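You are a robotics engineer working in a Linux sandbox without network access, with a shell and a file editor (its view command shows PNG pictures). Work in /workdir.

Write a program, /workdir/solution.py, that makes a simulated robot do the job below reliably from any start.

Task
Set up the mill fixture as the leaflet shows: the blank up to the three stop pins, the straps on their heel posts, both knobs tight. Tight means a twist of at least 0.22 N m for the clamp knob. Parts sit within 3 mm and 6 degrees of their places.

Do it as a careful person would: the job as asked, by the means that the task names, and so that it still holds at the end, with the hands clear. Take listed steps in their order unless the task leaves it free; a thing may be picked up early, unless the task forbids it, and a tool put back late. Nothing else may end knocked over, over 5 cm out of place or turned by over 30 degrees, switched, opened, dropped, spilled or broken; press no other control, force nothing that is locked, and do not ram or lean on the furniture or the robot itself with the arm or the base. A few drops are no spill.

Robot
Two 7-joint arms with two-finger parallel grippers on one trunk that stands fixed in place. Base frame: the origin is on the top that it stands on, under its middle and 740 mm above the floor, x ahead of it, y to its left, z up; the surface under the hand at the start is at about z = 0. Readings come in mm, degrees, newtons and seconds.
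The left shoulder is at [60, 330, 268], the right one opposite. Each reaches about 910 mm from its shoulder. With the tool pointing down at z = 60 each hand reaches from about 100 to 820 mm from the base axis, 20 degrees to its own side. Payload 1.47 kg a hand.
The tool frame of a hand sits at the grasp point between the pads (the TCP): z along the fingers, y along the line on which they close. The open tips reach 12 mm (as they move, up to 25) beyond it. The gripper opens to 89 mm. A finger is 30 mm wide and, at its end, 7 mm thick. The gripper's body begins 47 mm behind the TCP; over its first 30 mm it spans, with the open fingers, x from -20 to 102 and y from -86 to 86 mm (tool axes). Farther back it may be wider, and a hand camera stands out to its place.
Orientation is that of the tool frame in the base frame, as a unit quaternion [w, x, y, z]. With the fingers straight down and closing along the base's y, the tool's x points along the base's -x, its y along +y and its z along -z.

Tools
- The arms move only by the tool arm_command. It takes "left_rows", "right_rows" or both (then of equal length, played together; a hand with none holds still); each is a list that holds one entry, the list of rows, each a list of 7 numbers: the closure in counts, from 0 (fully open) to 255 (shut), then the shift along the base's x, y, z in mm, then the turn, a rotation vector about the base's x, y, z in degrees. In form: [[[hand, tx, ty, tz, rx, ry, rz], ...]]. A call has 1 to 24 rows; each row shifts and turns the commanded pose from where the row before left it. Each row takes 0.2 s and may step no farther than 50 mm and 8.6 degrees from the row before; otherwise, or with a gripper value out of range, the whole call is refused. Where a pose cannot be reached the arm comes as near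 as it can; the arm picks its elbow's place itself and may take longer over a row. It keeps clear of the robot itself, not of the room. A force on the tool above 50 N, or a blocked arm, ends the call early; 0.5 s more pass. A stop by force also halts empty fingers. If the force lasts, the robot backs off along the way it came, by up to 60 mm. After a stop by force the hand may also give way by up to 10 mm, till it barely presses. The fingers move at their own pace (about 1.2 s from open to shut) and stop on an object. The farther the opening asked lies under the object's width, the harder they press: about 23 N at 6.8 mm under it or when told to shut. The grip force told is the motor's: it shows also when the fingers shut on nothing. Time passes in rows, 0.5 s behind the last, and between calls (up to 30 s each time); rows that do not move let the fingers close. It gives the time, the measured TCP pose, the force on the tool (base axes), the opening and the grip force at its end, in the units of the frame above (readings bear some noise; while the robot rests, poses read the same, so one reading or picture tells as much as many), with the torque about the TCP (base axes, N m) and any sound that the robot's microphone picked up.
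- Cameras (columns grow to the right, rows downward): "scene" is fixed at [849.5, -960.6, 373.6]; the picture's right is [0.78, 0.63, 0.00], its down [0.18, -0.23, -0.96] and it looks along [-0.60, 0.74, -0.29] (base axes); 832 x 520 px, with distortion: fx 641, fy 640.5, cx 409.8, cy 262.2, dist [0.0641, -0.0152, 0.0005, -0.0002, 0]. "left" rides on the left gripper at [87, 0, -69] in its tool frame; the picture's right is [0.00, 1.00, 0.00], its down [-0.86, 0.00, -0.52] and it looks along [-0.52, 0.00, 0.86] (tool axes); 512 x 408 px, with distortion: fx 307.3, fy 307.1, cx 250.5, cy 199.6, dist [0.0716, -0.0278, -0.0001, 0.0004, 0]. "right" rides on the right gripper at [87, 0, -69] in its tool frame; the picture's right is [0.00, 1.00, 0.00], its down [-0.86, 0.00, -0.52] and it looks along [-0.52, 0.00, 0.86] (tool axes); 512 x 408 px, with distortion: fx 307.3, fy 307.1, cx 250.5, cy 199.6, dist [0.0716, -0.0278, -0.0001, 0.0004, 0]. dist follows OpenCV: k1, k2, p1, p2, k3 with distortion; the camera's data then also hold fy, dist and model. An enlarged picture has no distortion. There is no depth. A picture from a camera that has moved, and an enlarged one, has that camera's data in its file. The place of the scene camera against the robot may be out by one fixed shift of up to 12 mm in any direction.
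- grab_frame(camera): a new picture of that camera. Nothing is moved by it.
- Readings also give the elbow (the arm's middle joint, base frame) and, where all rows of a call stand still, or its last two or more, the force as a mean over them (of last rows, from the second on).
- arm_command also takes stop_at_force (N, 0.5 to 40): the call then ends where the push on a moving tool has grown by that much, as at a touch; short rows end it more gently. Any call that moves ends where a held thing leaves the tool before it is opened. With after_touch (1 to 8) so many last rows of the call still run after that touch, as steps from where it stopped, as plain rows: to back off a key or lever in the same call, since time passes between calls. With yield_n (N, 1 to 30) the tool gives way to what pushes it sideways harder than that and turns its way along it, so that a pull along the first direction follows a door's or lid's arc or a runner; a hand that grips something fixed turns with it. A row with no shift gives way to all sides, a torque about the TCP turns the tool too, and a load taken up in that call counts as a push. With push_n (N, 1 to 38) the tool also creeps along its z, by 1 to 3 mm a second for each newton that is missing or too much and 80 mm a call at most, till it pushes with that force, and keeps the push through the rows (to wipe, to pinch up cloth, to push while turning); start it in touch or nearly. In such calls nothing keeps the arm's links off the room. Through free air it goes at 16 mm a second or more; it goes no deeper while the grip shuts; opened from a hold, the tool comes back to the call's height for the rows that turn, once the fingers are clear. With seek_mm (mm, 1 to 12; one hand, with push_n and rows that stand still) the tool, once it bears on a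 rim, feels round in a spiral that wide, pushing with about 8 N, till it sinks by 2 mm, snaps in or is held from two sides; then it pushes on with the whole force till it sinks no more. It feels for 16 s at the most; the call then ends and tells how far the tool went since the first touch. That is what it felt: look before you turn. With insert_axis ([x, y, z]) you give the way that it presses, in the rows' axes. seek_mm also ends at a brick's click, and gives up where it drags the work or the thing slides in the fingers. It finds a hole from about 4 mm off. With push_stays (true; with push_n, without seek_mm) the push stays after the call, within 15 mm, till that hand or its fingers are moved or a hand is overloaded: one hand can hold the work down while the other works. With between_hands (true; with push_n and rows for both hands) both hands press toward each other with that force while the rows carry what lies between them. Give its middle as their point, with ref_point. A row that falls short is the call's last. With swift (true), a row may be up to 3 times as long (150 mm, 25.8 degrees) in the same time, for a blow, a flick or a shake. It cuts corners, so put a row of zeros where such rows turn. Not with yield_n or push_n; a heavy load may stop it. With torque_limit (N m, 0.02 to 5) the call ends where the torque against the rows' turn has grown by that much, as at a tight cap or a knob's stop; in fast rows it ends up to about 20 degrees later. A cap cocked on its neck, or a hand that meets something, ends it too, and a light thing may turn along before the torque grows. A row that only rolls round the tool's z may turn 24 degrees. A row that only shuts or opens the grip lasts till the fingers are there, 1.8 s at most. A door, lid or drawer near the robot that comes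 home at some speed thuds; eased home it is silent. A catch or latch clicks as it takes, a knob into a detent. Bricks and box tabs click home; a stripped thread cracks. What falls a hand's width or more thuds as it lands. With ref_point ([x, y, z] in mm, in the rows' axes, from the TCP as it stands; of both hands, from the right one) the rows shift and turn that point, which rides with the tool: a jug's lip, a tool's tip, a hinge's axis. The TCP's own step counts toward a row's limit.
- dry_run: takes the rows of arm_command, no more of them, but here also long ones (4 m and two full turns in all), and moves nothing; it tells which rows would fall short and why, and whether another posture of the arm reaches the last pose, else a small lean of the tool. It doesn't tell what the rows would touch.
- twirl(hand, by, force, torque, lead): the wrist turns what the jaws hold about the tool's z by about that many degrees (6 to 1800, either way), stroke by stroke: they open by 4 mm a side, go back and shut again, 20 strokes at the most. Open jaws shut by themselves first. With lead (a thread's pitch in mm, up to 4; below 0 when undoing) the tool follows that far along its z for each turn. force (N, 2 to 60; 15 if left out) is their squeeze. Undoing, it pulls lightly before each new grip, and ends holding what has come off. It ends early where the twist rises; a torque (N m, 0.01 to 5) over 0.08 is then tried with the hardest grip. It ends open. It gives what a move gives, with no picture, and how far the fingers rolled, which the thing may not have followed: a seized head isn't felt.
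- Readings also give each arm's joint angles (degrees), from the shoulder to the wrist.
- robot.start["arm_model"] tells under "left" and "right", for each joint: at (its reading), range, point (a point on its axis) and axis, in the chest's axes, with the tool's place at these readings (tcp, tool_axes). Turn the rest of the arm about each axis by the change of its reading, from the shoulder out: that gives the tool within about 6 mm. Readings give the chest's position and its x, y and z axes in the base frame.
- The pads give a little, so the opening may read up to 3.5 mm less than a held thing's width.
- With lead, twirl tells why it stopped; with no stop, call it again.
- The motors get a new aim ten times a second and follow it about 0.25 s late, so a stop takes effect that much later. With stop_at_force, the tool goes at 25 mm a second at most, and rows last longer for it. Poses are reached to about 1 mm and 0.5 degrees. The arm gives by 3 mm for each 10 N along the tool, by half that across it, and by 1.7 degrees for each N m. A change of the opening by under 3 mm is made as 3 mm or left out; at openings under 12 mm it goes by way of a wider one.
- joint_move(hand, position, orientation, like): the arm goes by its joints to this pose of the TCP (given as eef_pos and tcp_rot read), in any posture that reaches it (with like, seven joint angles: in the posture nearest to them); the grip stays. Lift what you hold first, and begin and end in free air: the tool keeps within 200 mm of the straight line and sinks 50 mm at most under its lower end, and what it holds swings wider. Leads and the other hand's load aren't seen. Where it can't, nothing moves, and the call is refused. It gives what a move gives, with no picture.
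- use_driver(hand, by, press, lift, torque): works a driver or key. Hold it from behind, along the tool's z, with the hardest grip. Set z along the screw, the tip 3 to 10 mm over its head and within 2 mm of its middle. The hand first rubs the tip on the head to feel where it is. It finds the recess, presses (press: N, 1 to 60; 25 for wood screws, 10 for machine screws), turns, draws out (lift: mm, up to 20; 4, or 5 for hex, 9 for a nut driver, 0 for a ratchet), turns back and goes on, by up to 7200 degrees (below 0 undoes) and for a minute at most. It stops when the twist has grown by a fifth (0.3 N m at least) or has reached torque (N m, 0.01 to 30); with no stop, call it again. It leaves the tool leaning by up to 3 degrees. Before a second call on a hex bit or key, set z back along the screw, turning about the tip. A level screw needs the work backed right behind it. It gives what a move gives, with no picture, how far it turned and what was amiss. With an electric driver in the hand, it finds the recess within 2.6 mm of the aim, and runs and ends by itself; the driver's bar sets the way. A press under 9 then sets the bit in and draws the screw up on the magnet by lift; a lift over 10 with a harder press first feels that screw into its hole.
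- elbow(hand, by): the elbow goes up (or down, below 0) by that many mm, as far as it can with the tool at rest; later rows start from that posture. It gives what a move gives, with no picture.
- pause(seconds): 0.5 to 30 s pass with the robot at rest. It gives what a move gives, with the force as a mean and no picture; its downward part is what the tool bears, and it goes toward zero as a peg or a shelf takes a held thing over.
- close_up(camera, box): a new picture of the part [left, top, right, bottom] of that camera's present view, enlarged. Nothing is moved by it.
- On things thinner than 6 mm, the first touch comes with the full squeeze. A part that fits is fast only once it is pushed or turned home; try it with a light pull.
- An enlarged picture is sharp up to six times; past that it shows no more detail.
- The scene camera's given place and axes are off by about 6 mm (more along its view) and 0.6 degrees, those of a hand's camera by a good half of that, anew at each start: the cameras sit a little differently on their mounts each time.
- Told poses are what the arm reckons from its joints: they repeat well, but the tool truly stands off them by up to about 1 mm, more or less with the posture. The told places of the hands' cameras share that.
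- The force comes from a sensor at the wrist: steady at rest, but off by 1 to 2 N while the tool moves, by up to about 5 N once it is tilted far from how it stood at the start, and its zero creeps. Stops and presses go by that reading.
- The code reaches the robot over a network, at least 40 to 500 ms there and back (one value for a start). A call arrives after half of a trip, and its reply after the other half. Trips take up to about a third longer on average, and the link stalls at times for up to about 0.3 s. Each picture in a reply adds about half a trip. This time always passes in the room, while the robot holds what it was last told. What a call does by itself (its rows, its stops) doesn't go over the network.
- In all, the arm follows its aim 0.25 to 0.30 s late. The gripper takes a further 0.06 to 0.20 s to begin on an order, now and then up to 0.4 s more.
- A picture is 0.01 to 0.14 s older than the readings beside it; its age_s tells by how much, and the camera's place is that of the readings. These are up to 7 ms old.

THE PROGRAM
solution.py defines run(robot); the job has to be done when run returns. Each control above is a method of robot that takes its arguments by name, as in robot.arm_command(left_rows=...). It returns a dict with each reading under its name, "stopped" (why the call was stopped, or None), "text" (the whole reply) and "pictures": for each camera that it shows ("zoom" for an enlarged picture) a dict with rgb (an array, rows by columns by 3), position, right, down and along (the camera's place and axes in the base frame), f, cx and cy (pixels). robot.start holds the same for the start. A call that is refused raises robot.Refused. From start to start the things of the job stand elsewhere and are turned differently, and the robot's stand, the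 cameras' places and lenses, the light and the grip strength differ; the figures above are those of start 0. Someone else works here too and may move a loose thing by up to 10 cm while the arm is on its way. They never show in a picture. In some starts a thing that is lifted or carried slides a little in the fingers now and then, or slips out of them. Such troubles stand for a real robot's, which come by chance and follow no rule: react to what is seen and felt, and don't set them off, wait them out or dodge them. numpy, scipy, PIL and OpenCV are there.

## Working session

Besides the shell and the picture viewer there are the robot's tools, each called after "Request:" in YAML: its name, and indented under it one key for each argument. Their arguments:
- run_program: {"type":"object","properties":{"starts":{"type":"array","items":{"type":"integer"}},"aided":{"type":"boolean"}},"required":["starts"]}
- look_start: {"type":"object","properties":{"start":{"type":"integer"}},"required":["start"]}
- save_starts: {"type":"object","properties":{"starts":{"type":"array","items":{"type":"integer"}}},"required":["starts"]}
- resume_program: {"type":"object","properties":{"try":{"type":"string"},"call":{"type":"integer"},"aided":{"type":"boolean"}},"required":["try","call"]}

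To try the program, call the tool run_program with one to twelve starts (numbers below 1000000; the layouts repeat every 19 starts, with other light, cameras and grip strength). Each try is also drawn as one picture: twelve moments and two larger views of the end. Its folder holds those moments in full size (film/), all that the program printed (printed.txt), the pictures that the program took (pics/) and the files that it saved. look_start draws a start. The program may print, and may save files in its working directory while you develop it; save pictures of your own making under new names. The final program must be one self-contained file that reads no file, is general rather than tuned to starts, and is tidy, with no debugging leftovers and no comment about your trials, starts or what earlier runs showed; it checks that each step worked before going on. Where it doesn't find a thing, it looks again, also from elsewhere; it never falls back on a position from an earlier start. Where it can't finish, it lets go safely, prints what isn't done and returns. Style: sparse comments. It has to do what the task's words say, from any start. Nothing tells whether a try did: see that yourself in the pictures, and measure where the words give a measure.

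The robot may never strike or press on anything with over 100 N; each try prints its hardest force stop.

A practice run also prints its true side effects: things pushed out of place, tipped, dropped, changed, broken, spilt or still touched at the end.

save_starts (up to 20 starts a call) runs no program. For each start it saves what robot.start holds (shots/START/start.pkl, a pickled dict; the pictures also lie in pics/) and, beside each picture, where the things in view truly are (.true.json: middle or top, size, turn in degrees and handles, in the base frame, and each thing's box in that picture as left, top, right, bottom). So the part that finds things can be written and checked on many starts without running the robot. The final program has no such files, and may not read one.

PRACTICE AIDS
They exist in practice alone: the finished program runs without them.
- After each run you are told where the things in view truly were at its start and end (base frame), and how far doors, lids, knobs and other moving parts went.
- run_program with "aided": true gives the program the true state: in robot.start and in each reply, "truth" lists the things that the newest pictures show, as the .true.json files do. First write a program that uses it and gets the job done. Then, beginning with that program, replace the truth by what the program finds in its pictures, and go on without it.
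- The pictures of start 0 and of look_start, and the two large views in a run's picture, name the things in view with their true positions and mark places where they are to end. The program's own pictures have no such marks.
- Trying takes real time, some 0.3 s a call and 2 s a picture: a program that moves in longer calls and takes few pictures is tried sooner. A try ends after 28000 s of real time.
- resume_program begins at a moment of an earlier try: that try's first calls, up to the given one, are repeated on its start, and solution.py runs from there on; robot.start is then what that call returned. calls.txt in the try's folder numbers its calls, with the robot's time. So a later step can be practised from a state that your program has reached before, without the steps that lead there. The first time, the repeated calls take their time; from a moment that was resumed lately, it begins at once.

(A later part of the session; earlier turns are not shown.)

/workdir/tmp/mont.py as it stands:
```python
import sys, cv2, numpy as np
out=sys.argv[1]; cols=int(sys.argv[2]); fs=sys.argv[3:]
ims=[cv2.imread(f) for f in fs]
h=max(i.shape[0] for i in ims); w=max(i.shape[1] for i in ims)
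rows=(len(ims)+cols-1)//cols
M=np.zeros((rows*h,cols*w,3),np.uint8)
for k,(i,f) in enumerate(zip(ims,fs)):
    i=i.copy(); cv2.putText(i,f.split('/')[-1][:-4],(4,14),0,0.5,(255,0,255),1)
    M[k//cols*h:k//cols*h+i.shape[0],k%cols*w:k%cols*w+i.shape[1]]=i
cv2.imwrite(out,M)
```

View /workdir/tmp/m.png

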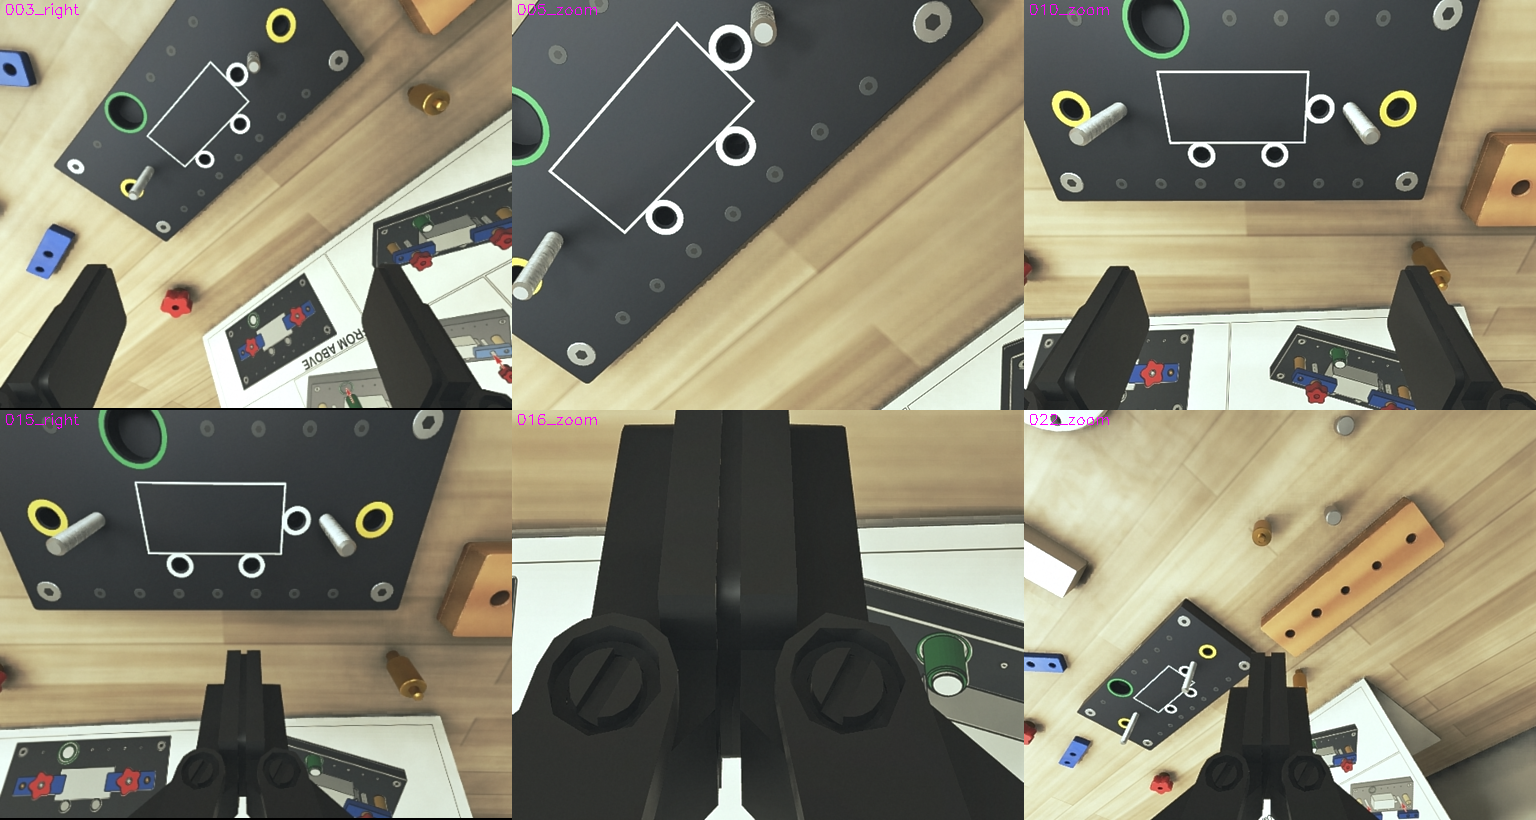

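View /workdir/runs/004_start0/pics/018_zoom.png

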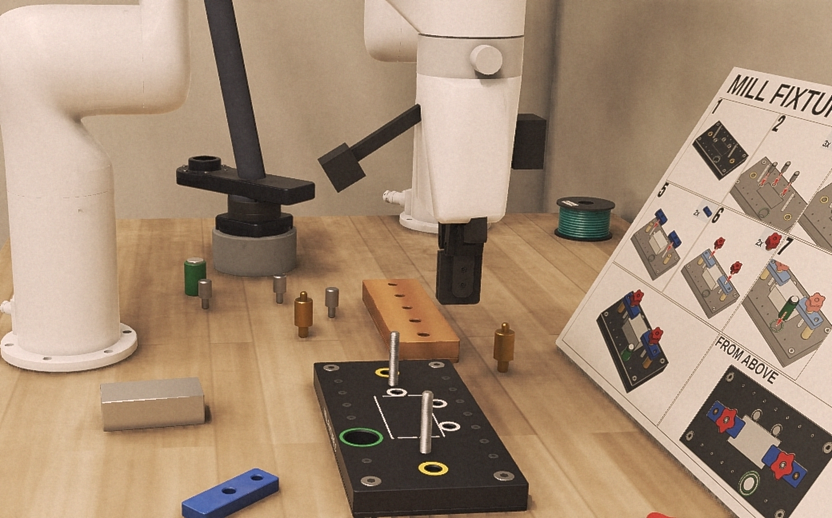

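```bash
cd /workdir; cat > tmp/room.py <<'E'
import pickle, numpy as np, cv2
def load(i): return pickle.load(open(f'shots/{i}/start.pkl','rb'))
def ray(p,uv):
    K=np.array([[p['f'],0,p['cx']],[0,p.get('fy',p['f']),p['cy']],[0,0,1]])
    n=cv2.undistortPoints(np.array(uv,float).reshape(-1,1,2),K,np.array(p.get('dist',[0]*5),float))[:,0]
    R=np.array([p['right'],p['down'],p['along']])
    return np.c_[n,np.ones(len(n))]@R
def hit(p,uv,z):
    d=ray(p,uv); c=np.array(p['position']); return c+d*((z-c[2])/d[:,2])[:,None]
def proj(p,X):
    K=np.array([[p['f'],0,p['cx']],[0,p.get('fy',p['f']),p['cy']],[0,0,1]])
    R=np.array([p['right'],p['down'],p['along']])
    Y=(np.array(X,float).reshape(-1,3)-p['position'])@R.T
    return cv2.projectPoints(Y,np.zeros(3),np.zeros(3),K,np.array(p.get('dist',[0]*5),float))[0][:,0]
def tf(X,rack,yaw):
    a=np.radians(yaw); u=np.array([np.cos(a),np.sin(a)]); v=np.array([-u[1],u[0]])
    d=np.array(X)[...,:2]-rack; return np.stack([d@u,d@v],-1).round()
if __name__=='__main__':
    p=load(16)['pictures']['scene']
    print('table corners',tf(hit(p,[[535,83],[310,96],[215,400],[760,515]],0),[635,369],-135))
    print('floor/wall',tf(hit(p,[[185,215],[228,211]],-740),[635,369],-135))
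    p=load(11)['pictures']['scene']
    print('floor/wall',tf(hit(p,[[10,352],[120,335],[235,322]],-740),[494,228],-135))
    print('table',tf(hit(p,[[222,162],[275,510],[400,152]],0),[494,228],-135))
    p=load(2)['pictures']['scene']
    print('table',tf(hit(p,[[0,412],[770,133],[540,515],[110,518]],0),[567,352],-137))
    p=load(6)['pictures']['scene']
    print('floor/wall far',tf(hit(p,[[680,238],[825,245]],-740),[564,369],-135))
    for i,rk,y in ((0,[267,-72],-45),(5,[267,-1],-45),(1,[564,369],-135),(4,[635,369],-135),(9,[564,298],-135),(10,[494,228],-135),(13,[288,310],-90),(15,[288,410],-90)):
        print(i,'bases',tf([[60,330],[0,0],[60,-330]],rk,y).tolist())
    ims=[]
    for i in (0,6,10,11,14,15):
        p=load(i)['pictures']['scene']; im=p['rgb'][:,:,::-1].copy()
        for z in range(0,700,50):
            for x,col in ((0,(0,255,0)),(-50,(0,0,255)),(-100,(255,0,0))):
                u=proj(p,[x,0,z])[0]; cv2.circle(im,tuple(int(a) for a in u),2,col,-1)
        ims.append(im)
    cv2.imwrite('tmp/m.png',np.vstack([np.hstack(ims[k:k+2]) for k in (0,2,4)]))
E
python3 tmp/room.py
```

```text
table corners [[-504.  410.]
 [-536. -263.]
 [ 373. -446.]
 [ 671.  389.]]
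floor/wall [[-852. -921.]
 [-851. -739.]]
floor/wall [[ -848. -1179.]
 [ -835.  -850.]
 [ -794.  -478.]]
table [[-488. -435.]
 [ 590. -444.]
 [-419.   14.]]
table [[-509.  328.]
 [ 990. -443.]
 [ -79. -497.]
 [-505.   33.]]
floor/wall far [[ 4698.  -793.]
 [ 4736. -1709.]]
0 bases [[-431.0, 138.0], [-240.0, -138.0], [36.0, -329.0]]
5 bases [[-380.0, 88.0], [-190.0, -188.0], [86.0, -379.0]]
1 bases [[384.0, -329.0], [660.0, -138.0], [851.0, 138.0]]
4 bases [[434.0, -379.0], [710.0, -188.0], [901.0, 88.0]]
9 bases [[334.0, -379.0], [610.0, -188.0], [800.0, 88.0]]
10 bases [[235.0, -379.0], [511.0, -188.0], [701.0, 88.0]]
13 bases [[-20.0, -228.0], [310.0, -288.0], [640.0, -228.0]]
15 bases [[80.0, -228.0], [410.0, -288.0], [740.0, -228.0]]
```

View /workdir/tmp/m.png

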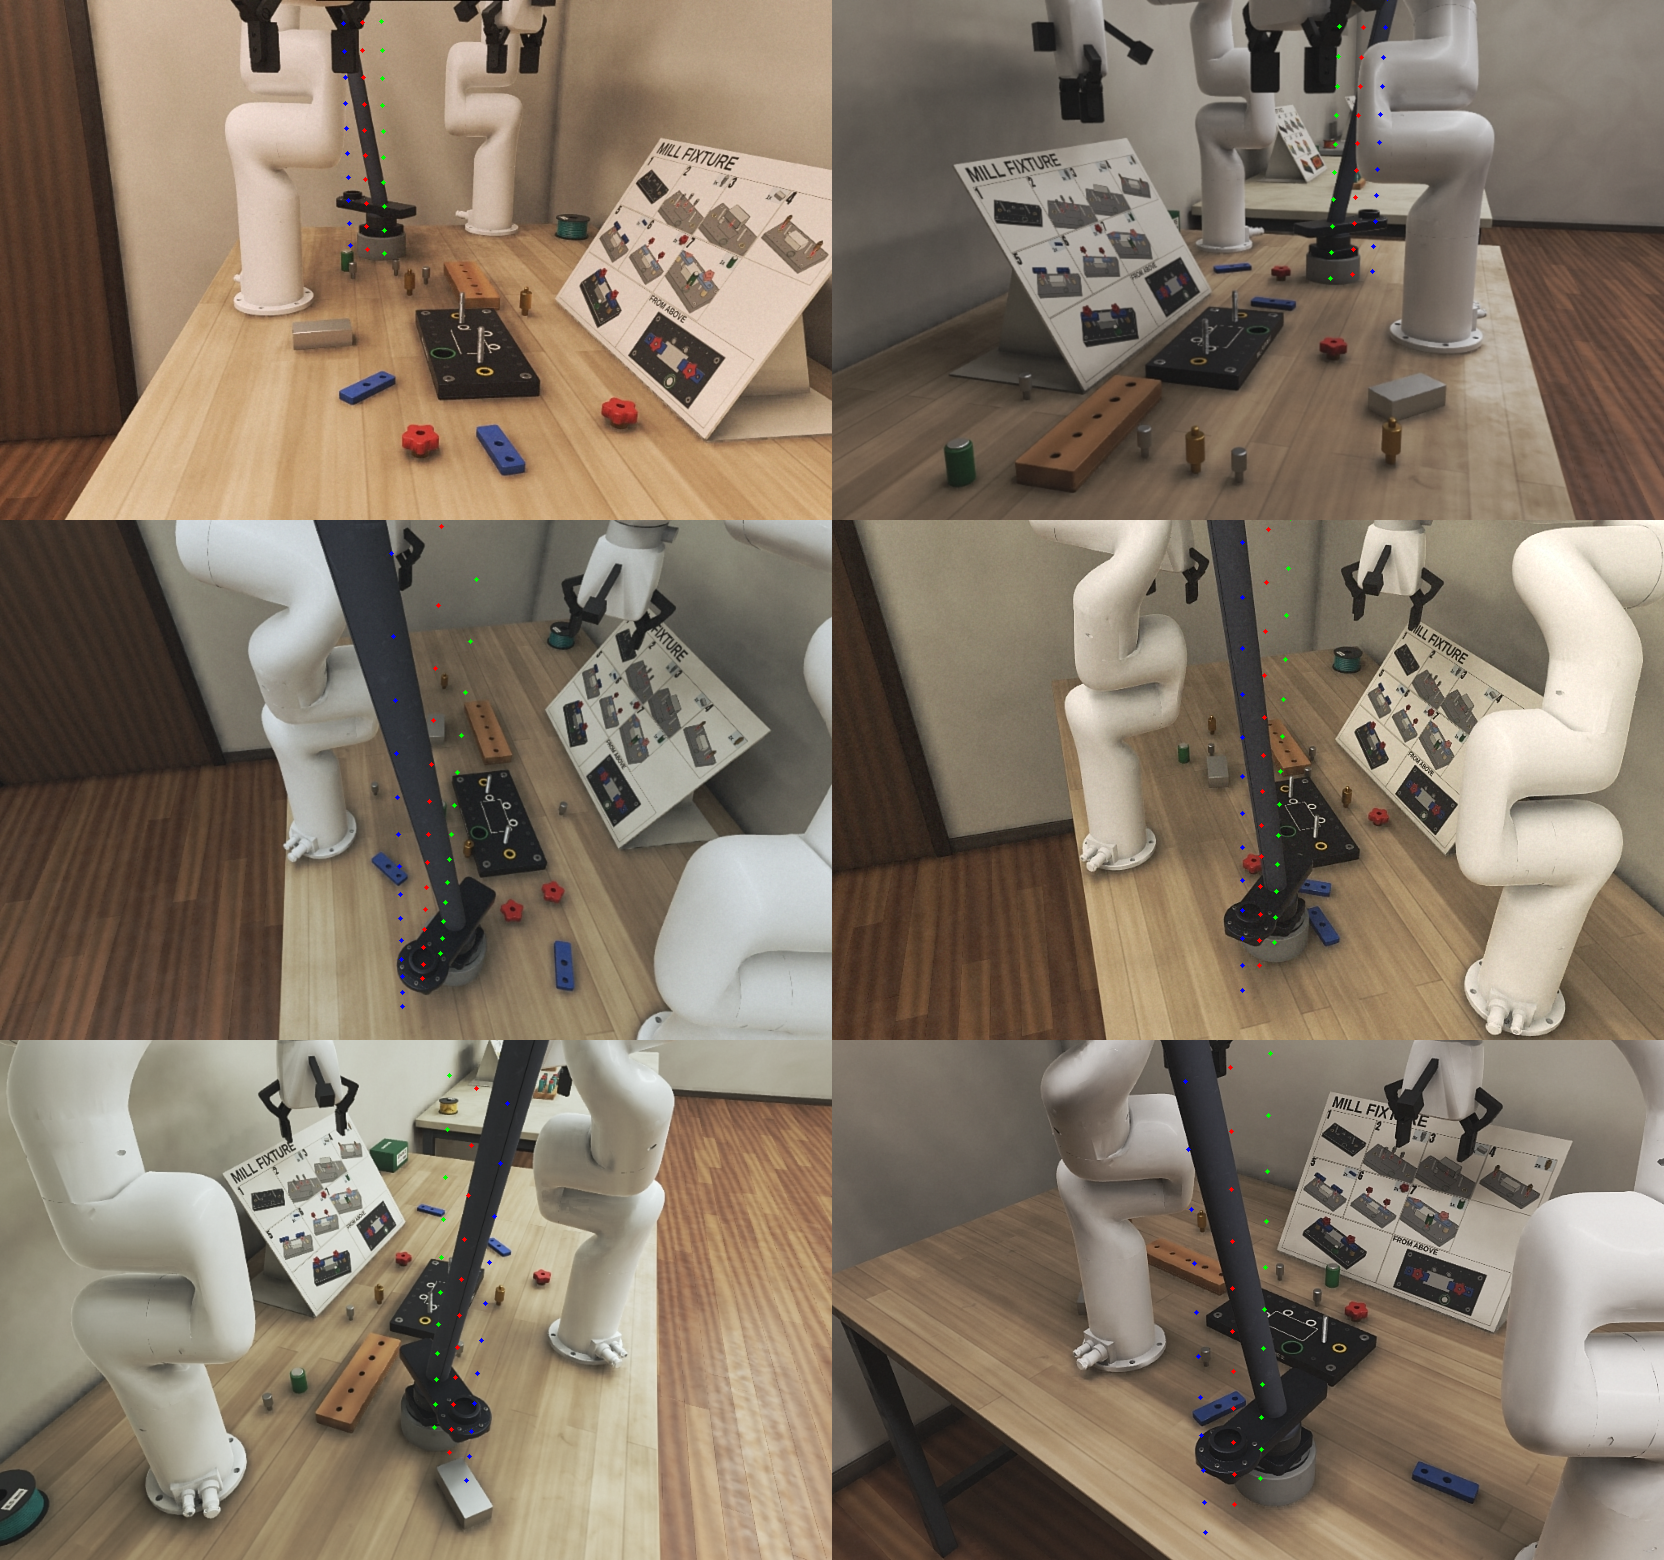

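```bash
mkdir -p /workdir/dev; cd /workdir; cat > dev/kin.py <<'E'
import numpy as np, cv2
from scipy.spatial.transform import Rotation as Rot

def rot(axis, deg):
    return Rot.from_rotvec(np.multiply.outer(np.radians(deg), np.asarray(axis, float))).as_matrix()
X_, Y_, Z_ = np.eye(3)
def tool_frame(yaw, tilt=0.0):
    return rot(Z_, yaw) @ rot(Y_, 180.0 + tilt)

class Chain:
    def __init__(self, model, chest):
        self.at = np.array(model['at'], float)
        self.lo, self.hi = np.array(model['range'], float).T
        self.points = np.array(model['point'], float) + chest
        self.axes = np.array(model['axis'], float)
        self.axes /= np.linalg.norm(self.axes, axis=1, keepdims=True)
        self.tcp = np.array(model['tcp'], float) + chest
        self.frame = Rot.from_matrix(np.array(model['tool_axes'], float).T).as_matrix()
    def fk(self, q):
        q = np.atleast_2d(q); n = len(q)
        R, t = np.tile(np.eye(3), (n, 1, 1)), np.zeros((n, 3))
        pts, axes = np.empty((n, 7, 3)), np.empty((n, 7, 3))
        for j in range(7):
            axes[:, j] = R @ self.axes[j]
            pts[:, j] = R @ self.points[j] + t
            R = R @ rot(self.axes[j], q[:, j] - self.at[j])
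            t = pts[:, j] - R @ self.points[j]
        return R @ self.tcp + t, R @ self.frame, pts, axes
    def ik(self, p, R, q, steps=40):
        q = np.array(np.atleast_2d(q), float)
        for _ in range(steps):
            P, Q, pts, axes = self.fk(q)
            e = np.concatenate([(p - P) / 300, Rot.from_matrix(R @ Q.transpose(0, 2, 1)).as_rotvec()], 1)
            J = np.concatenate([np.cross(axes, P[:, None] - pts) / 300, axes], 2).transpose(0, 2, 1)
            J[:, :, 2] *= 0.3
            d = (J.transpose(0, 2, 1) @ np.linalg.solve(J @ J.transpose(0, 2, 1) + 1e-3 * np.eye(6), e[..., None]))[..., 0]
            d[:, 2] *= 0.3
            d *= np.minimum(1, 0.4 / (np.abs(d).max(1, keepdims=True) + 1e-9))
            q = q + np.degrees(d)
            q[:, 6] = (q[:, 6] + 180) % 360 - 180
            q[:, :6] = np.clip(q[:, :6], self.lo[:6] + 3, self.hi[:6] - 3)
        return q, np.linalg.norm(e, axis=1) * 300

def pose(r,h):
    q=r[h+'_tcp_rot']; return np.array(r[h+'_eef_pos'],float), Rot.from_quat([q[1],q[2],q[3],q[0]]).as_matrix()
def quat(R):
    q=Rot.from_matrix(R).as_quat(); return [float(q[3]),*map(float,q[:3])]
E
cat > tmp/t1.py <<'E'
import sys; sys.path.insert(0,'dev')
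from kin import *
import pickle
np.set_printoptions(precision=1,suppress=True,linewidth=150)
for i in (0,7,13):
  s=pickle.load(open(f'shots/{i}/start.pkl','rb'))
  for h in ('left','right'):
    c=Chain(s['arm_model'][h],np.array(s['chest position']))
    P,R,pts,ax=c.fk(np.zeros(7)); print(h,P,pts[0].tolist() and pts[0].round(1).tolist(),ax[0].round(2).tolist(),R[0].round(2).tolist())
s=pickle.load(open(f'shots/0/start.pkl','rb'))
c=Chain(s['arm_model']['right'],np.array(s['chest position']))
print(c.fk([[-47.1, -27.7, 54.2, 136.9, 25.0, 62.7, 171.6],[-35.7, -111.9, 32.1, 142.3, 51.2, 141.1, 175.3]])[0])
for h,sg in (('left',1),('right',-1)):
  c=Chain(s['arm_model'][h],np.array(s['chest position']))
  for p,y in (([430,-250,100],180),([430,-250,100],90),([250,330*sg,20],180),([750,330*sg,20],180),([260,330*sg,400],180)):
    az=np.degrees(np.arctan2(p[1]-330*sg,p[0]-60))
    print(h,p,c.ik(np.array(p),tool_frame(y),[-sg*az,10,0,110,0,60,0]))
E
python3 tmp/t1.py
```

```text
left [[ -40.9  329.9 1150.4]] [[60.1, 329.9, 268.1], [60.1, 329.9, 268.1], [60.1, 329.9, 561.1], [112.6, 329.9, 561.1], [35.2, 330.0, 903.6], [35.2, 330.0, 903.6], [-40.9, 329.9, 1000.6]] [[0.0, 0.0, -1.0], [-0.0, 1.0, 0.0], [0.0, 0.0, -1.0], [-0.0, 1.0, 0.0], [0.0, -0.0, -1.0], [0.0, 1.0, -0.0], [0.0, -0.0, -1.0]] [[-1.0, -0.0, -0.0], [0.0, -1.0, 0.0], [-0.0, 0.0, 1.0]]
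right [[ -40.7 -330.2 1150.5]] [[60.1, -330.1, 268.1], [60.1, -330.1, 268.1], [60.2, -330.1, 561.1], [112.6, -330.1, 561.1], [35.2, -330.1, 903.7], [35.2, -330.1, 903.7], [-40.8, -330.1, 1000.7]] [[0.0, 0.0, 1.0], [-0.0, 1.0, 0.0], [0.0, 0.0, 1.0], [0.0, 1.0, -0.0], [0.0, 0.0, 1.0], [0.0, 1.0, -0.0], [0.0, 0.0, 1.0]] [[-1.0, -0.0, 0.0], [0.0, -1.0, 0.0], [0.0, 0.0, 1.0]]
left [[ -41.   329.7 1150.4]] [[60.0, 329.7, 268.0], [60.0, 329.7, 268.0], [60.0, 329.7, 561.1], [112.5, 329.7, 561.0], [35.0, 329.7, 903.6], [35.0, 329.7, 903.6], [-41.0, 329.7, 1000.6]] [[0.0, 0.0, -1.0], [0.0, 1.0, 0.0], [0.0, 0.0, -1.0], [-0.0, 1.0, 0.0], [0.0, 0.0, -1.0], [0.0, 1.0, 0.0], [0.0, 0.0, -1.0]] [[-1.0, -0.0, -0.0], [0.0, -1.0, -0.0], [-0.0, -0.0, 1.0]]
right [[ -41.  -330.4 1150.3]] [[60.0, -330.3, 268.0], [60.0, -330.3, 268.0], [59.9, -330.3, 561.0], [112.5, -330.3, 561.1], [35.0, -330.3, 903.5], [35.0, -330.3, 903.5], [-41.0, -330.3, 1000.5]] [[0.0, 0.0, 1.0], [-0.0, 1.0, 0.0], [-0.0, -0.0, 1.0], [-0.0, 1.0, -0.0], [-0.0, 0.0, 1.0], [-0.0, 1.0, -0.0], [-0.0, 0.0, 1.0]] [[-1.0, -0.0, -0.0], [0.0, -1.0, 0.0], [-0.0, 0.0, 1.0]]
left [[ -40.9  329.8 1150.3]] [[60.1, 329.8, 268.0], [60.1, 329.8, 268.0], [60.1, 329.8, 561.1], [112.6, 329.8, 561.0], [35.1, 329.8, 903.5], [35.1, 329.8, 903.5], [-40.9, 329.8, 1000.5]] [[0.0, 0.0, -1.0], [-0.0, 1.0, 0.0], [-0.0, -0.0, -1.0], [-0.0, 1.0, 0.0], [0.0, 0.0, -1.0], [0.0, 1.0, 0.0], [0.0, 0.0, -1.0]] [[-1.0, 0.0, -0.0], [-0.0, -1.0, -0.0], [-0.0, -0.0, 1.0]]
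right [[ -41.1 -330.1 1150.3]] [[60.1, -330.2, 268.0], [60.1, -330.2, 268.0], [60.1, -330.2, 561.0], [112.6, -330.2, 561.0], [35.1, -330.2, 903.5], [35.1, -330.2, 903.5], [-41.0, -330.1, 1000.5]] [[0.0, 0.0, 1.0], [0.0, 1.0, 0.0], [0.0, 0.0, 1.0], [0.0, 1.0, -0.0], [0.0, 0.0, 1.0], [0.0, 1.0, -0.0], [0.0, 0.0, 1.0]] [[-1.0, -0.0, 0.0], [0.0, -1.0, 0.0], [0.0, 0.0, 1.0]]
[[ 429.1 -249.7  199.3]
 [  99.8 -100.2  249.3]]
left [430, -250, 100] (array([[58.2, 52.8, -1.2, 59.2,  1.1, 68. , 57. ]]), array([0.]))
left [430, -250, 100] (array([[ 57.1,  52.8,   0.6,  59.2,  -0.5,  68. , -32.3]]), array([0.]))
left [250, 330, 20] (array([[ -0. , -31.5,  -0. , 178. ,   0. ,  25.9,  -0. ]]), array([89.1]))
left [750, 330, 20] (array([[-0. , 59.4, -0. , 60.9,  0. , 59.8, -0. ]]), array([0.]))
left [260, 330, 400] (array([[ -0. , -50.5,  -0. , 127.6,  -0. , 102.9,  -0. ]]), array([0.]))
right [430, -250, 100] (array([[ 12.3,  -4.9,  -0.1, 146. ,  -0. ,  38.9,  12.2]]), array([0.]))
right [430, -250, 100] (array([[ 12.6,  -4.9,  -0.4, 146. ,  -0. ,  38.9, 102.2]]), array([0.]))
right [250, -330, 20] (array([[  0.1, -31.5,   0. , 178. ,   0. ,  25.9,   0.1]]), array([88.5]))
right [750, -330, 20] (array([[ 0. , 59.4,  0. , 60.8,  0. , 59.8,  0. ]]), array([0.]))
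right [260, -330, 400] (array([[  0. , -50.5,   0. , 127.6,   0. , 102.9,   0. ]]), array([0.]))
```

```bash
cd /workdir; cat > dev/ex.py <<'E'
import sys, time, pickle
from kin import *
np.set_printoptions(precision=1,suppress=True,linewidth=170)
class Ex:
    def __init__(s,robot):
        s.robot=robot; s.r=robot.start; s.pics=[]
        s.c={h:Chain(robot.start['arm_model'][h],np.array(robot.start['chest position'])) for h in ('left','right')} if 'arm_model' in robot.start else pickle.load(open('/workdir/tmp/chains.pkl','rb'))
        s.cmd={h:pose(s.r,h) for h in s.c}; s.g={h:0 for h in s.c}
    def ik(s,h,p,R):
        sg=1 if h=='left' else -1
        az=np.degrees(np.arctan2(p[1]-330*sg,p[0]-60))
        return s.c[h].ik(np.array(p,float),R,[-sg*az,10,0,110,0,60,0])
    def jm(s,h,p,R):
        q,e=s.ik(h,p,R); t=time.time(); t0=s.r['time']
        try: s.r=s.robot.joint_move(hand=h,position=[float(a) for a in p],orientation=quat(R),like=q[0].tolist())
        except s.robot.Refused as x: print('REFUSED',h,p,q,e,x); return
        s.cmd[h]=(np.array(p,float),R)
        print('JM',h,np.array(p),q[0],e,'->',np.array(s.r[h+'_joint angles']),s.err(h),round(s.r['time']-t0,1),round(time.time()-t,1),s.r['stopped'])
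    def err(s,h):
        p,R=pose(s.r,h); return (p-s.cmd[h][0]).round(2).tolist(), Rot.from_matrix(R@s.cmd[h][1].T).as_rotvec(degrees=True).round(2).tolist()
    def go(s,h,p=None,R=None,g=None,step=40,wait=0,**k):
        p0,R0=s.cmd[h]; p=p0 if p is None else np.array(p,float); R=R0 if R is None else R
        if g is not None: s.g[h]=g
        d=p-p0; w=Rot.from_matrix(R@R0.T).as_rotvec(degrees=True)
        n=int(max(1,np.ceil(np.linalg.norm(d)/step),np.ceil(np.linalg.norm(w)/8.4)))
        rows=[[float(s.g[h]),*map(float,d/n),*map(float,w/n)]]*n+[[float(s.g[h]),0,0,0,0,0,0]]*wait
        s.r=s.robot.arm_command(**{h+'_rows':[rows]},**k); s.cmd[h]=(p,R)
        print('GO',h,p,s.err(h),'w',s.r[h+'_gripper_width'],'gf',s.r[h+'_grasp_force'],'F',s.r[h+'_wrist_force'],s.r[h+'_moment'],s.r['stopped'],[(k,v) for k,v in s.r.items() if k not in s.robot.start and 'allow' not in k])
    def frame(s,h,tag=''):
        p=s.robot.grab_frame(camera=h)['pictures'][h]; s.pics.append((tag,h,p,pose(s.r,h) if h!='scene' else None)); return p
    def zoom(s,h,box,tag=''):
        p=s.robot.close_up(camera=h,box=[int(round(b)) for b in box])['pictures']['zoom']; s.pics.append((tag,h,p,pose(s.r,h))); return p
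    def zoom_at(s,h,X,k,tag=''):
        p,R=pose(s.r,h); c=R.T@(np.array(X)-p)-[87,0,-69]
        u=250.5+307*c[1]/(c@[-.517,0,.856]); v=199.6+307*(c@[-.856,0,-.517])/(c@[-.517,0,.856])
        w,hh=256/k,204/k; u=np.clip(u,w,512-w); v=np.clip(v,hh,408-hh)
        return s.zoom(h,[u-w,v-hh,u+w,v+hh],tag)
    def look(s,h,X,yaw,tilt,dist):
        R=tool_frame(yaw,tilt); along=R@[-.517,0,.856]
        s.jm(h,np.array(X)-along*dist-R@[87,0,-69],R)
    def save(s): pickle.dump(s.pics,open('pics.pkl','wb'))
E
cat > solution.py <<'E'
import sys; sys.path.insert(0,'/workdir/dev')
from ex import *
def run(robot):
    e=Ex(robot); pickle.dump(e.c,open('/workdir/tmp/chains.pkl','wb'))
    e.jm('left',[250,200,420],tool_frame(150))
    e.jm('right',[330,-300,350],tool_frame(180))
    C=[440,-255,20]
    for yaw,tilt,d in ((180,-25,260),(135,-10,260),(90,0,260),(225,-10,260),(270,0,260),(45,0,260),(315,0,260),(225,15,230)):
        e.look('right',C,yaw,tilt,d)
        e.frame('right','plate'); e.zoom('right',[0,0,512,408],'plate')
        for dx in (-50,50): e.zoom_at('right',np.array(C)+[dx*.7,-dx*.7,0],2.2,'plate')
    for n,X,k in (('strap',[381,-455,5],2.5),('knob',[507,-516,12],4),('post',[400,-114,23],3.5),('pin',[189,-94,16],4.5),('blank',[236,-390,13],2)):
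        for yaw,tilt in ((180,-30),(225,20)):
            e.look('right',X,yaw,tilt,190); e.zoom_at('right',X,k,n)
    e.jm('right',[300,-200,330],tool_frame(180))
    e.jm('left',[300,100,400],tool_frame(180,0))
    for g in (0,40,80,120,160,200,230,255):
        e.go('right',g=g)
    e.go('right',g=0)
    for yaw in (180,270):
        e.jm('right',[330,-250,300],tool_frame(yaw))
        e.look('left',[330,-250,370],90,-55,380)
        for g in (0,215):
            e.go('right',g=g); e.zoom_at('left',[330,-250,370],1.6,'grip')
    e.save()
E
```

```text
(no output)
```

Request:
run_program:
  starts: [0]

```text
start 0: the program ran to its end; ended at 98 s after 85 calls; force stops 0; side effects: none; picture: runs/005_start0/film.png
truly, at the start (base frame, mm): stop pin middle [117.0, -92.0, 16.0], turned -146.0 degrees; stop pin middle [71.0, -158.0, 16.0], turned 76.0 degrees; stop pin middle [189.0, -94.0, 16.0], turned -154.0 degrees; heel post middle [400.0, -114.0, 23.0], turned -160.0 degrees; heel post middle [205.0, -159.0, 23.0], turned -27.0 degrees; aluminium blank middle [236.0, -390.0, 13.0], turned 51.0 degrees; strap clamp middle [381.0, -455.0, 5.0], turned 87.0 degrees; strap clamp middle [568.0, -464.0, 5.0], turned -36.0 degrees; height puck middle [25.0, -126.0, 19.0], turned -139.0 degrees; clamp knob middle [507.0, -516.0, 12.0], turned -124.0 degrees; clamp knob middle [638.0, -334.0, 12.0], turned 65.0 degrees; pin rack middle [267.0, -72.0, 11.0], turned -45.0 degrees; fixture leaflet middle [627.0, -99.0, 133.0], turned -43.0 degrees
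truly, at the end (base frame, mm): stop pin middle [117.0, -92.0, 16.0], turned -146.0 degrees; stop pin middle [71.0, -158.0, 16.0], turned 76.0 degrees; stop pin middle [189.0, -94.0, 16.0], turned -154.0 degrees; heel post middle [400.0, -114.0, 23.0], turned -160.0 degrees; heel post middle [205.0, -159.0, 23.0], turned -27.0 degrees; aluminium blank middle [236.0, -390.0, 13.0], turned 51.0 degrees; strap clamp middle [381.0, -455.0, 5.0], turned 87.0 degrees; strap clamp middle [568.0, -464.0, 5.0], turned -36.0 degrees; height puck middle [25.0, -126.0, 19.0], turned -139.0 degrees; clamp knob middle [507.0, -516.0, 12.0], turned -124.0 degrees; clamp knob middle [638.0, -334.0, 12.0], turned 65.0 degrees; pin rack middle [267.0, -72.0, 11.0], turned -45.0 degrees; fixture leaflet middle [628.0, -95.0, 133.0], turned -43.0 degrees
0.] ([0.0, -0.4, 0.1], [-0.11, 0.23, 0.23]) w 32.8 gf 0.0 F [0.0, 0.1, -0.3] [-0.02, 0.0, 0.01] None [('left_mean force', [-0.07, -0.2, 0.18]), ('right_mean force', [0.07, 0.04, -0.33])]
GO right [ 300. -200.  330.] ([0.0, -0.3, 0.1], [-0.11, 0.23, 0.23]) w 18.9 gf 0.1 F [0.1, 0.2, -0.2] [-0.04, 0.02, 0.0] None [('left_mean force', [-0.07, -0.21, 0.18]), ('right_mean force', [0.08, 0.06, -0.33])]
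GO right [ 300. -200.  330.] ([0.0, -0.4, 0.0], [-0.11, 0.23, 0.23]) w 7.5 gf 0.2 F [0.1, 0.2, -0.4] [-0.04, 0.02, 0.01] None [('left_mean force', [-0.05, -0.19, 0.17]), ('right_mean force', [0.08, 0.06, -0.34])]
GO right [ 300. -200.  330.] ([0.0, -0.4, 0.0], [-0.11, 0.23, 0.23]) w 0.0 gf 18.7 F [0.1, 0.1, -0.4] [-0.02, 0.02, 0.01] None [('left_mean force', [-0.07, -0.18, 0.16]), ('right_mean force', [0.09, 0.06, -0.35])]
GO right [ 300. -200.  330.] ([0.0, -0.3, -0.1], [0.0, 0.23, 0.23]) w 88.8 gf 0.1 F [0.1, 0.0, -0.4] [0.0, 0.02, 0.01] None [('left_mean force', [-0.07, -0.22, 0.16]), ('right_mean force', [0.1, 0.04, -0.36])]
JM right [ 330 -250  300] [ 16.4 -39.3   0.1 139.    0.1  80.3  16.5] [0.] -> [ 15.7 -39.2   0.4 138.8   0.4  80.6  15.7] ([-0.2, -0.6, 0.5], [0.11, 0.23, 0.23]) 1.1 1.2 None
REFUSED left [ 330.  -522.7  427.3] [[ 76.5  61.2  -1.8  18.3  -7.1 136.9 -13.7]] [427.4] it found no way there; nothing moved
GO right [ 330. -250.  300.] ([-0.4, -0.2, 0.7], [0.0, 0.11, 0.23]) w 88.8 gf 0.1 F [-0.1, 0.1, -0.1] [-0.03, -0.01, 0.0] None [('left_mean force', [-0.11, -0.24, 0.16]), ('right_mean force', [0.02, 0.13, -0.18])]
GO right [ 330. -250.  300.] ([-0.4, -0.2, 0.6], [0.0, 0.11, 0.23]) w 13.7 gf 0.0 F [-0.1, 0.2, -0.3] [-0.03, -0.01, 0.0] None [('left_mean force', [-0.11, -0.25, 0.19]), ('right_mean force', [-0.01, 0.12, -0.19])]
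JM right [ 330 -250  300] [ 17.5 -39.4  -0.7 139.   -0.4  80.3 -73. ] [0.] -> [ 18.6 -39.5  -1.4 139.1  -1.   80.3 -72.5] ([-0.3, -0.1, 0.2], [-0.08, -0.08, 0.16]) 3.0 1.8 None
REFUSED left [ 330.  -522.7  427.3] [[ 76.5  61.2  -1.8  18.3  -7.1 136.9 -13.7]] [427.4] it found no way there; nothing moved
GO right [ 330. -250.  300.] ([-0.3, 0.0, 0.2], [-0.08, -0.08, 0.08]) w 88.8 gf 0.0 F [0.1, 0.1, -0.2] [-0.03, 0.01, 0.01] None [('left_mean force', [-0.09, -0.21, 0.2]), ('right_mean force', [0.16, 0.09, -0.15])]
GO right [ 330. -250.  300.] ([-0.3, 0.0, 0.1], [-0.08, -0.08, 0.08]) w 13.7 gf 0.0 F [0.2, 0.1, -0.2] [-0.04, 0.03, 0.01] None [('left_mean force', [-0.09, -0.21, 0.2]), ('right_mean force', [0.16, 0.07, -0.17])]
```

```bash
cd /workdir; d=$(ls -d runs/* | tail -1); echo $d; cat $d/printed.txt | cut -c1-330; ls $d/pics | grep png | tr '\n' ' '
```

```text
runs/005_start0
JM left [250 200 420] [ 34.3 -43.5   0.1 120.9   0.  102.5   4.3] [0.] -> [ 33.7 -43.3   0.4 120.8   0.1 102.7   4. ] ([0.2, 0.5, 0.0], [0.17, 0.19, 0.09]) 3.4 2.3 None
JM right [ 330 -300  350] [  6.3 -40.1   0.1 131.2   0.   88.8   6.3] [0.] -> [  5.4 -40.    0.6 131.2   0.4  88.9   5.8] ([-0.1, 0.0, -0.4], [-0.0, -0.0, 0.0]) 3.6 2.4 None
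JM right [ 547.9 -255.   139.1] [ 7.4 29.9 -0.1 89.6  3.1 85.3  6.3] [0.] -> [ 6.  30.2  1.6 89.3  2.4 85.4  6.8] ([0.43, 0.2, -1.03], [0.02, 0.18, 0.11]) 2.2 1.9 None
JM right [ 491.9 -306.9  163. ] [  0.3   2.6  -0.6 124.    8.1  60.7  40.3] [0.] -> [  4.8   2.7  -5.2 123.9   8.5  60.9  39.8] ([-0.18, -0.12, 0.11], [0.09, 0.02, 0.05]) 3.0 1.0 None
JM right [ 440.  -302.4  173.6] [  4.3 -13.   -0.1 140.2  -0.   52.8  94.2] [0.] -> [  4.5 -13.1  -0.3 140.3  -0.2  52.8  94.4] ([-0.3, -0.08, -0.16], [-0.16, 0.0, -0.16]) 3.3 1.1 None
JM right [ 491.9 -203.1  163. ] [ 18.1   7.2   0.4 118.   -5.   63.8 -24. ] [0.] -> [ 14.1   7.2   4.4 118.1  -5.4  63.9 -23.7] ([-0.08, -0.18, -0.09], [0.27, 0.04, -0.07]) 4.4 2.0 None
JM right [ 440.  -207.6  173.6] [ 17.6  -9.5   0.3 136.7   0.1  52.8 -72.2] [0.] -> [ 13.8  -9.5   4.  136.8   0.5  52.6 -72.5] ([0.2, -0.02, -0.46], [-0.16, -0.16, -0.08]) 3.0 1.2 None
JM right [ 406.5 -288.5  173.6] [  6.3 -19.6   0.5 146.    0.2  53.5 141.7] [0.] -> [  4.1 -19.7   2.5 146.1   1.2  53.4 140.6] ([0.03, -0.17, 0.14], [0.19, -0.17, 0.03]) 6.2 3.3 None
JM right [ 406.5 -221.5  173.6] [  17.6  -16.6   -0.2  143.5   -0.1   53.1 -117.5] [0.] -> [  20.3  -16.6   -2.7  143.5   -1.2   53.  -116.7] ([-0.17, 0.27, -0.36], [-0.04, -0.11, -0.03]) 7.2 3.6 None
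JM right [ 438.4 -256.6  151.8] [  8.6 -17.3  -0.7 152.   15.7  34.2 -49.3] [0.] -> [  8.3 -17.3  -0.5 152.2  16.2  34.  -49.7] ([0.01, 0.01, -0.28], [0.18, -0.1, -0.04]) 3.6 1.5 None
JM right [ 437.5 -455.    80.5] [-14.6  21.3   0.3 114.4  -7.5  73.7 -10.3] [0.] -> [-14.2  21.3   0.  114.2  -7.4  73.9 -10.3] ([-0.25, 0.2, 0.32], [-0.11, 0.13, 0.03]) 3.8 1.5 None
JM right [ 365.8 -470.2   96.8] [ -31.   -13.7   -2.   157.3   33.1   36.8 -104.8] [0.] -> [ -27.8  -13.9   -5.2  157.6   32.4   36.3 -104.2] ([-0.12, 0.68, -0.43], [0.16, -0.12, -0.2]) 3.1 1.5 None
JM right [ 563.5 -516.    87.5] [-16.6  46.6   0.2  71.6  -8.3  90.8 -14.4] [0.] -> [-16.3  46.6  -0.4  71.5  -7.9  90.9 -14.8] ([0.15, -0.4, 0.22], [0.14, 0.02, 0.08]) 3.8 2.1 None
JM right [ 491.8 -531.2  103.8] [-32.1   9.6   0.8 129.5  30.8  40.2 -99.9] [0.] -> [-33.3   9.5   2.  129.5  30.7  40.3 -99.9] ([-0.32, 0.08, 0.57], [0.24, -0.09, -0.08]) 2.9 1.7 None
JM right [ 456.5 -114.    98.5] [ 23.2  27.4  -0.4 101.7  11.6  79.2  17.8] [0.] -> [ 21.2  27.    2.  102.2  10.6  78.6  18.8] ([-0.45, 0.1, 0.72], [-0.06, -0.45, -0.22]) 3.5 2.4 None
JM right [ 384.8 -129.2  114.8] [ 33.  -15.   -1.  161.1  16.2  15.  -28. ] [0.] -> [ 31.  -15.2   1.5 161.3  18.9  14.8 -30. ] ([-0.92, -0.42, -0.43], [0.23, -0.11, 0.07]) 2.7 1.7 None
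JM right [245.5 -94.   91.5] [ 40.3  -0.5  -1.1 142.5  20.6  63.7  25.7] [0.] -> [ 37.2  -0.7   2.  142.6  20.5  63.7  26.2] ([-0.75, -0.2, 0.22], [-0.31, -0.09, -0.27]) 2.3 1.3 None
JM right [ 173.8 -109.2  107.8] [ 66.9 -61.4   0.6 178.  -11.6  36.8  30.4] [98.] -> [ 98.1 -68.6 -46.8 181.1 -66.3  57.2  62.8] ([-1.02, -0.12, 0.07], [-0.09, 0.02, 0.11]) 3.0 2.2 None
JM right [ 292.5 -390.    88.5] [-10.4  -5.3   0.4 147.8  -5.4  67.2  -6.6] [0.] -> [-10.4  -5.3   0.2 147.7  -5.3  67.4  -6.8] ([-0.05, -0.2, 0.72], [0.22, 0.13, -0.06]) 3.3 2.3 None
REFUSED right [ 220.8 -405.2  104.8] [[ -46.8  -67.6   -4.   178.    17.9   65.6 -101.1]] [66.2] it found no way there; nothing moved
JM right [ 300 -200  330] [ 28.1 -40.5   0.2 134.8   0.2  85.7  28.3] [0.] -> [ 26.9 -40.6   1.2 134.8   0.6  85.8  27.5] ([-0.6, 0.3, 0.2], [-0.11, -0.11, 0.34]) 2.5 1.2 None
JM left [300 100 400] [ 43.7 -26.3   0.1 113.7   0.   92.6  43.7] [0.] -> [ 41.4 -26.1   1.8 113.6   0.7  92.7  43. ] ([-0.2, -0.2, -0.2], [0.11, 0.11, 0.0]) 1.7 1.0 None
GO right [ 300. -200.  330.] ([0.0, -0.4, 0.3], [-0.11, 0.23, 0.23]) w 88.8 gf 0.1 F [0.0, 0.1, -0.4] [-0.03, 0.0, 0.01] None [('left_mean force', [-0.07, -0.17, 0.25]), ('right_mean force', [0.07, 0.04, -0.33])]
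GO right [ 300. -200.  330.] ([0.0, -0.4, 0.2], [-0.11, 0.23, 0.23]) w 74.8 gf 0.1 F [0.1, 0.0, -0.3] [-0.01, 0.01, 0.0] None [('left_mean force', [-0.09, -0.22, 0.21]), ('right_mean force', [0.06, 0.04, -0.3])]
GO right [ 300. -200.  330.] ([0.0, -0.4, 0.2], [-0.11, 0.23, 0.23]) w 60.8 gf 0.1 F [0.2, -0.1, -0.3] [0.01, 0.03, 0.01] None [('left_mean force', [-0.07, -0.21, 0.2]), ('right_mean force', [0.08, 0.02, -0.33])]
GO right [ 300. -200.  330.] ([0.0, -0.4, 0.2], [-0.11, 0.23, 0.23]) w 46.8 gf 0.0 F [0.1, -0.1, -0.3] [0.01, 0.02, 0.01] None [('left_mean force', [-0.07, -0.21, 0.2]), ('right_mean force', [0.08, 0.04, -0.35])]
GO right [ 300. -200.  330.] ([0.0, -0.4, 0.1], [-0.11, 0.23, 0.23]) w 32.8 gf 0.0 F [0.0, 0.1, -0.3] [-0.02, 0.0, 0.01] None [('left_mean force', [-0.07, -0.2, 0.18]), ('right_mean force', [0.07, 0.04, -0.33])]
GO right [ 300. -200.  330.] ([0.0, -0.3, 0.1], [-0.11, 0.23, 0.23]) w 18.9 gf 0.1 F [0.1, 0.2, -0.2] [-0.04, 0.02, 0.0] None [('left_mean force', [-0.07, -0.21, 0.18]), ('right_mean force', [0.08, 0.06, -0.33])]
GO right [ 300. -200.  330.] ([0.0, -0.4, 0.0], [-0.11, 0.23, 0.23]) w 7.5 gf 0.2 F [0.1, 0.2, -0.4] [-0.04, 0.02, 0.01] None [('left_mean force', [-0.05, -0.19, 0.17]), ('right_mean force', [0.08, 0.06, -0.34])]
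GO right [ 300. -200.  330.] ([0.0, -0.4, 0.0], [-0.11, 0.23, 0.23]) w 0.0 gf 18.7 F [0.1, 0.1, -0.4] [-0.02, 0.02, 0.01] None [('left_mean force', [-0.07, -0.18, 0.16]), ('right_mean force', [0.09, 0.06, -0.35])]
GO right [ 300. -200.  330.] ([0.0, -0.3, -0.1], [0.0, 0.23, 0.23]) w 88.8 gf 0.1 F [0.1, 0.0, -0.4] [0.0, 0.02, 0.01] None [('left_mean force', [-0.07, -0.22, 0.16]), ('right_mean force', [0.1, 0.04, -0.36])]
JM right [ 330 -250  300] [ 16.4 -39.3   0.1 139.    0.1  80.3  16.5] [0.] -> [ 15.7 -39.2   0.4 138.8   0.4  80.6  15.7] ([-0.2, -0.6, 0.5], [0.11, 0.23, 0.23]) 1.1 1.2 None
REFUSED left [ 330.  -522.7  427.3] [[ 76.5  61.2  -1.8  18.3  -7.1 136.9 -13.7]] [427.4] it found no way there; nothing moved
GO right [ 330. -250.  300.] ([-0.4, -0.2, 0.7], [0.0, 0.11, 0.23]) w 88.8 gf 0.1 F [-0.1, 0.1, -0.1] [-0.03, -0.01, 0.0] None [('left_mean force', [-0.11, -0.24, 0.16]), ('right_mean force', [0.02, 0.13, -0.18])]
GO right [ 330. -250.  300.] ([-0.4, -0.2, 0.6], [0.0, 0.11, 0.23]) w 13.7 gf 0.0 F [-0.1, 0.2, -0.3] [-0.03, -0.01, 0.0] None [('left_mean force', [-0.11, -0.25, 0.19]), ('right_mean force', [-0.01, 0.12, -0.19])]
JM right [ 330 -250  300] [ 17.5 -39.4  -0.7 139.   -0.4  80.3 -73. ] [0.] -> [ 18.6 -39.5  -1.4 139.1  -1.   80.3 -72.5] ([-0.3, -0.1, 0.2], [-0.08, -0.08, 0.16]) 3.0 1.8 None
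REFUSED left [ 330.  -522.7  427.3] [[ 76.5  61.2  -1.8  18.3  -7.1 136.9 -13.7]] [427.4] it found no way there; nothing moved
GO right [ 330. -250.  300.] ([-0.3, 0.0, 0.2], [-0.08, -0.08, 0.08]) w 88.8 gf 0.0 F [0.1, 0.1, -0.2] [-0.03, 0.01, 0.01] None [('left_mean force', [-0.09, -0.21, 0.2]), ('right_mean force', [0.16, 0.09, -0.15])]
GO right [ 330. -250.  300.] ([-0.3, 0.0, 0.1], [-0.08, -0.08, 0.08]) w 13.7 gf 0.0 F [0.2, 0.1, -0.2] [-0.04, 0.03, 0.01] None [('left_mean force', [-0.09, -0.21, 0.2]), ('right_mean force', [0.16, 0.07, -0.17])]
000_left.png 000_right.png 000_scene.png 005_right.png 006_zoom.png 007_zoom.png 008_zoom.png 011_right.png 012_zoom.png 013_zoom.png 014_zoom.png 016_right.png 017_zoom.png 018_zoom.png 019_zoom.png 022_right.png 023_zoom.png 024_zoom.png 025_zoom.png 027_right.png 028_zoom.png 029_zoom.png 030_zoom.png 033_right.png 034_zoom.png 035_zoom.png 036_zoom.png 039_right.png 040_zoom.png 041_zoom.png 042_zoom.png 044_right.png 045_zoom.png 046_zoom.png 047_zoom.png 050_zoom.png 052_zoom.png 055_zoom.png 057_zoom.png 060_zoom.png 062_zoom.png 064_zoom.png 067_zoom.png 070_zoom.png 072_zoom.png 090_zoom.png 092_zoom.png 097_zoom.png 099_zoom.png 
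```

```bash
cd /workdir/runs/005_start0/pics; python3 /workdir/tmp/mont.py /workdir/tmp/m.png 3 050_zoom.png 052_zoom.png 055_zoom.png 057_zoom.png 060_zoom.png 062_zoom.png 064_zoom.png 067_zoom.png 070_zoom.png; python3 /workdir/tmp/mont.py /workdir/tmp/m2.png 3 005_right.png 007_zoom.png 008_zoom.png 044_right.png 046_zoom.png 047_zoom.png 090_zoom.png 097_zoom.png 099_zoom.png
```

```text
(no output)
```

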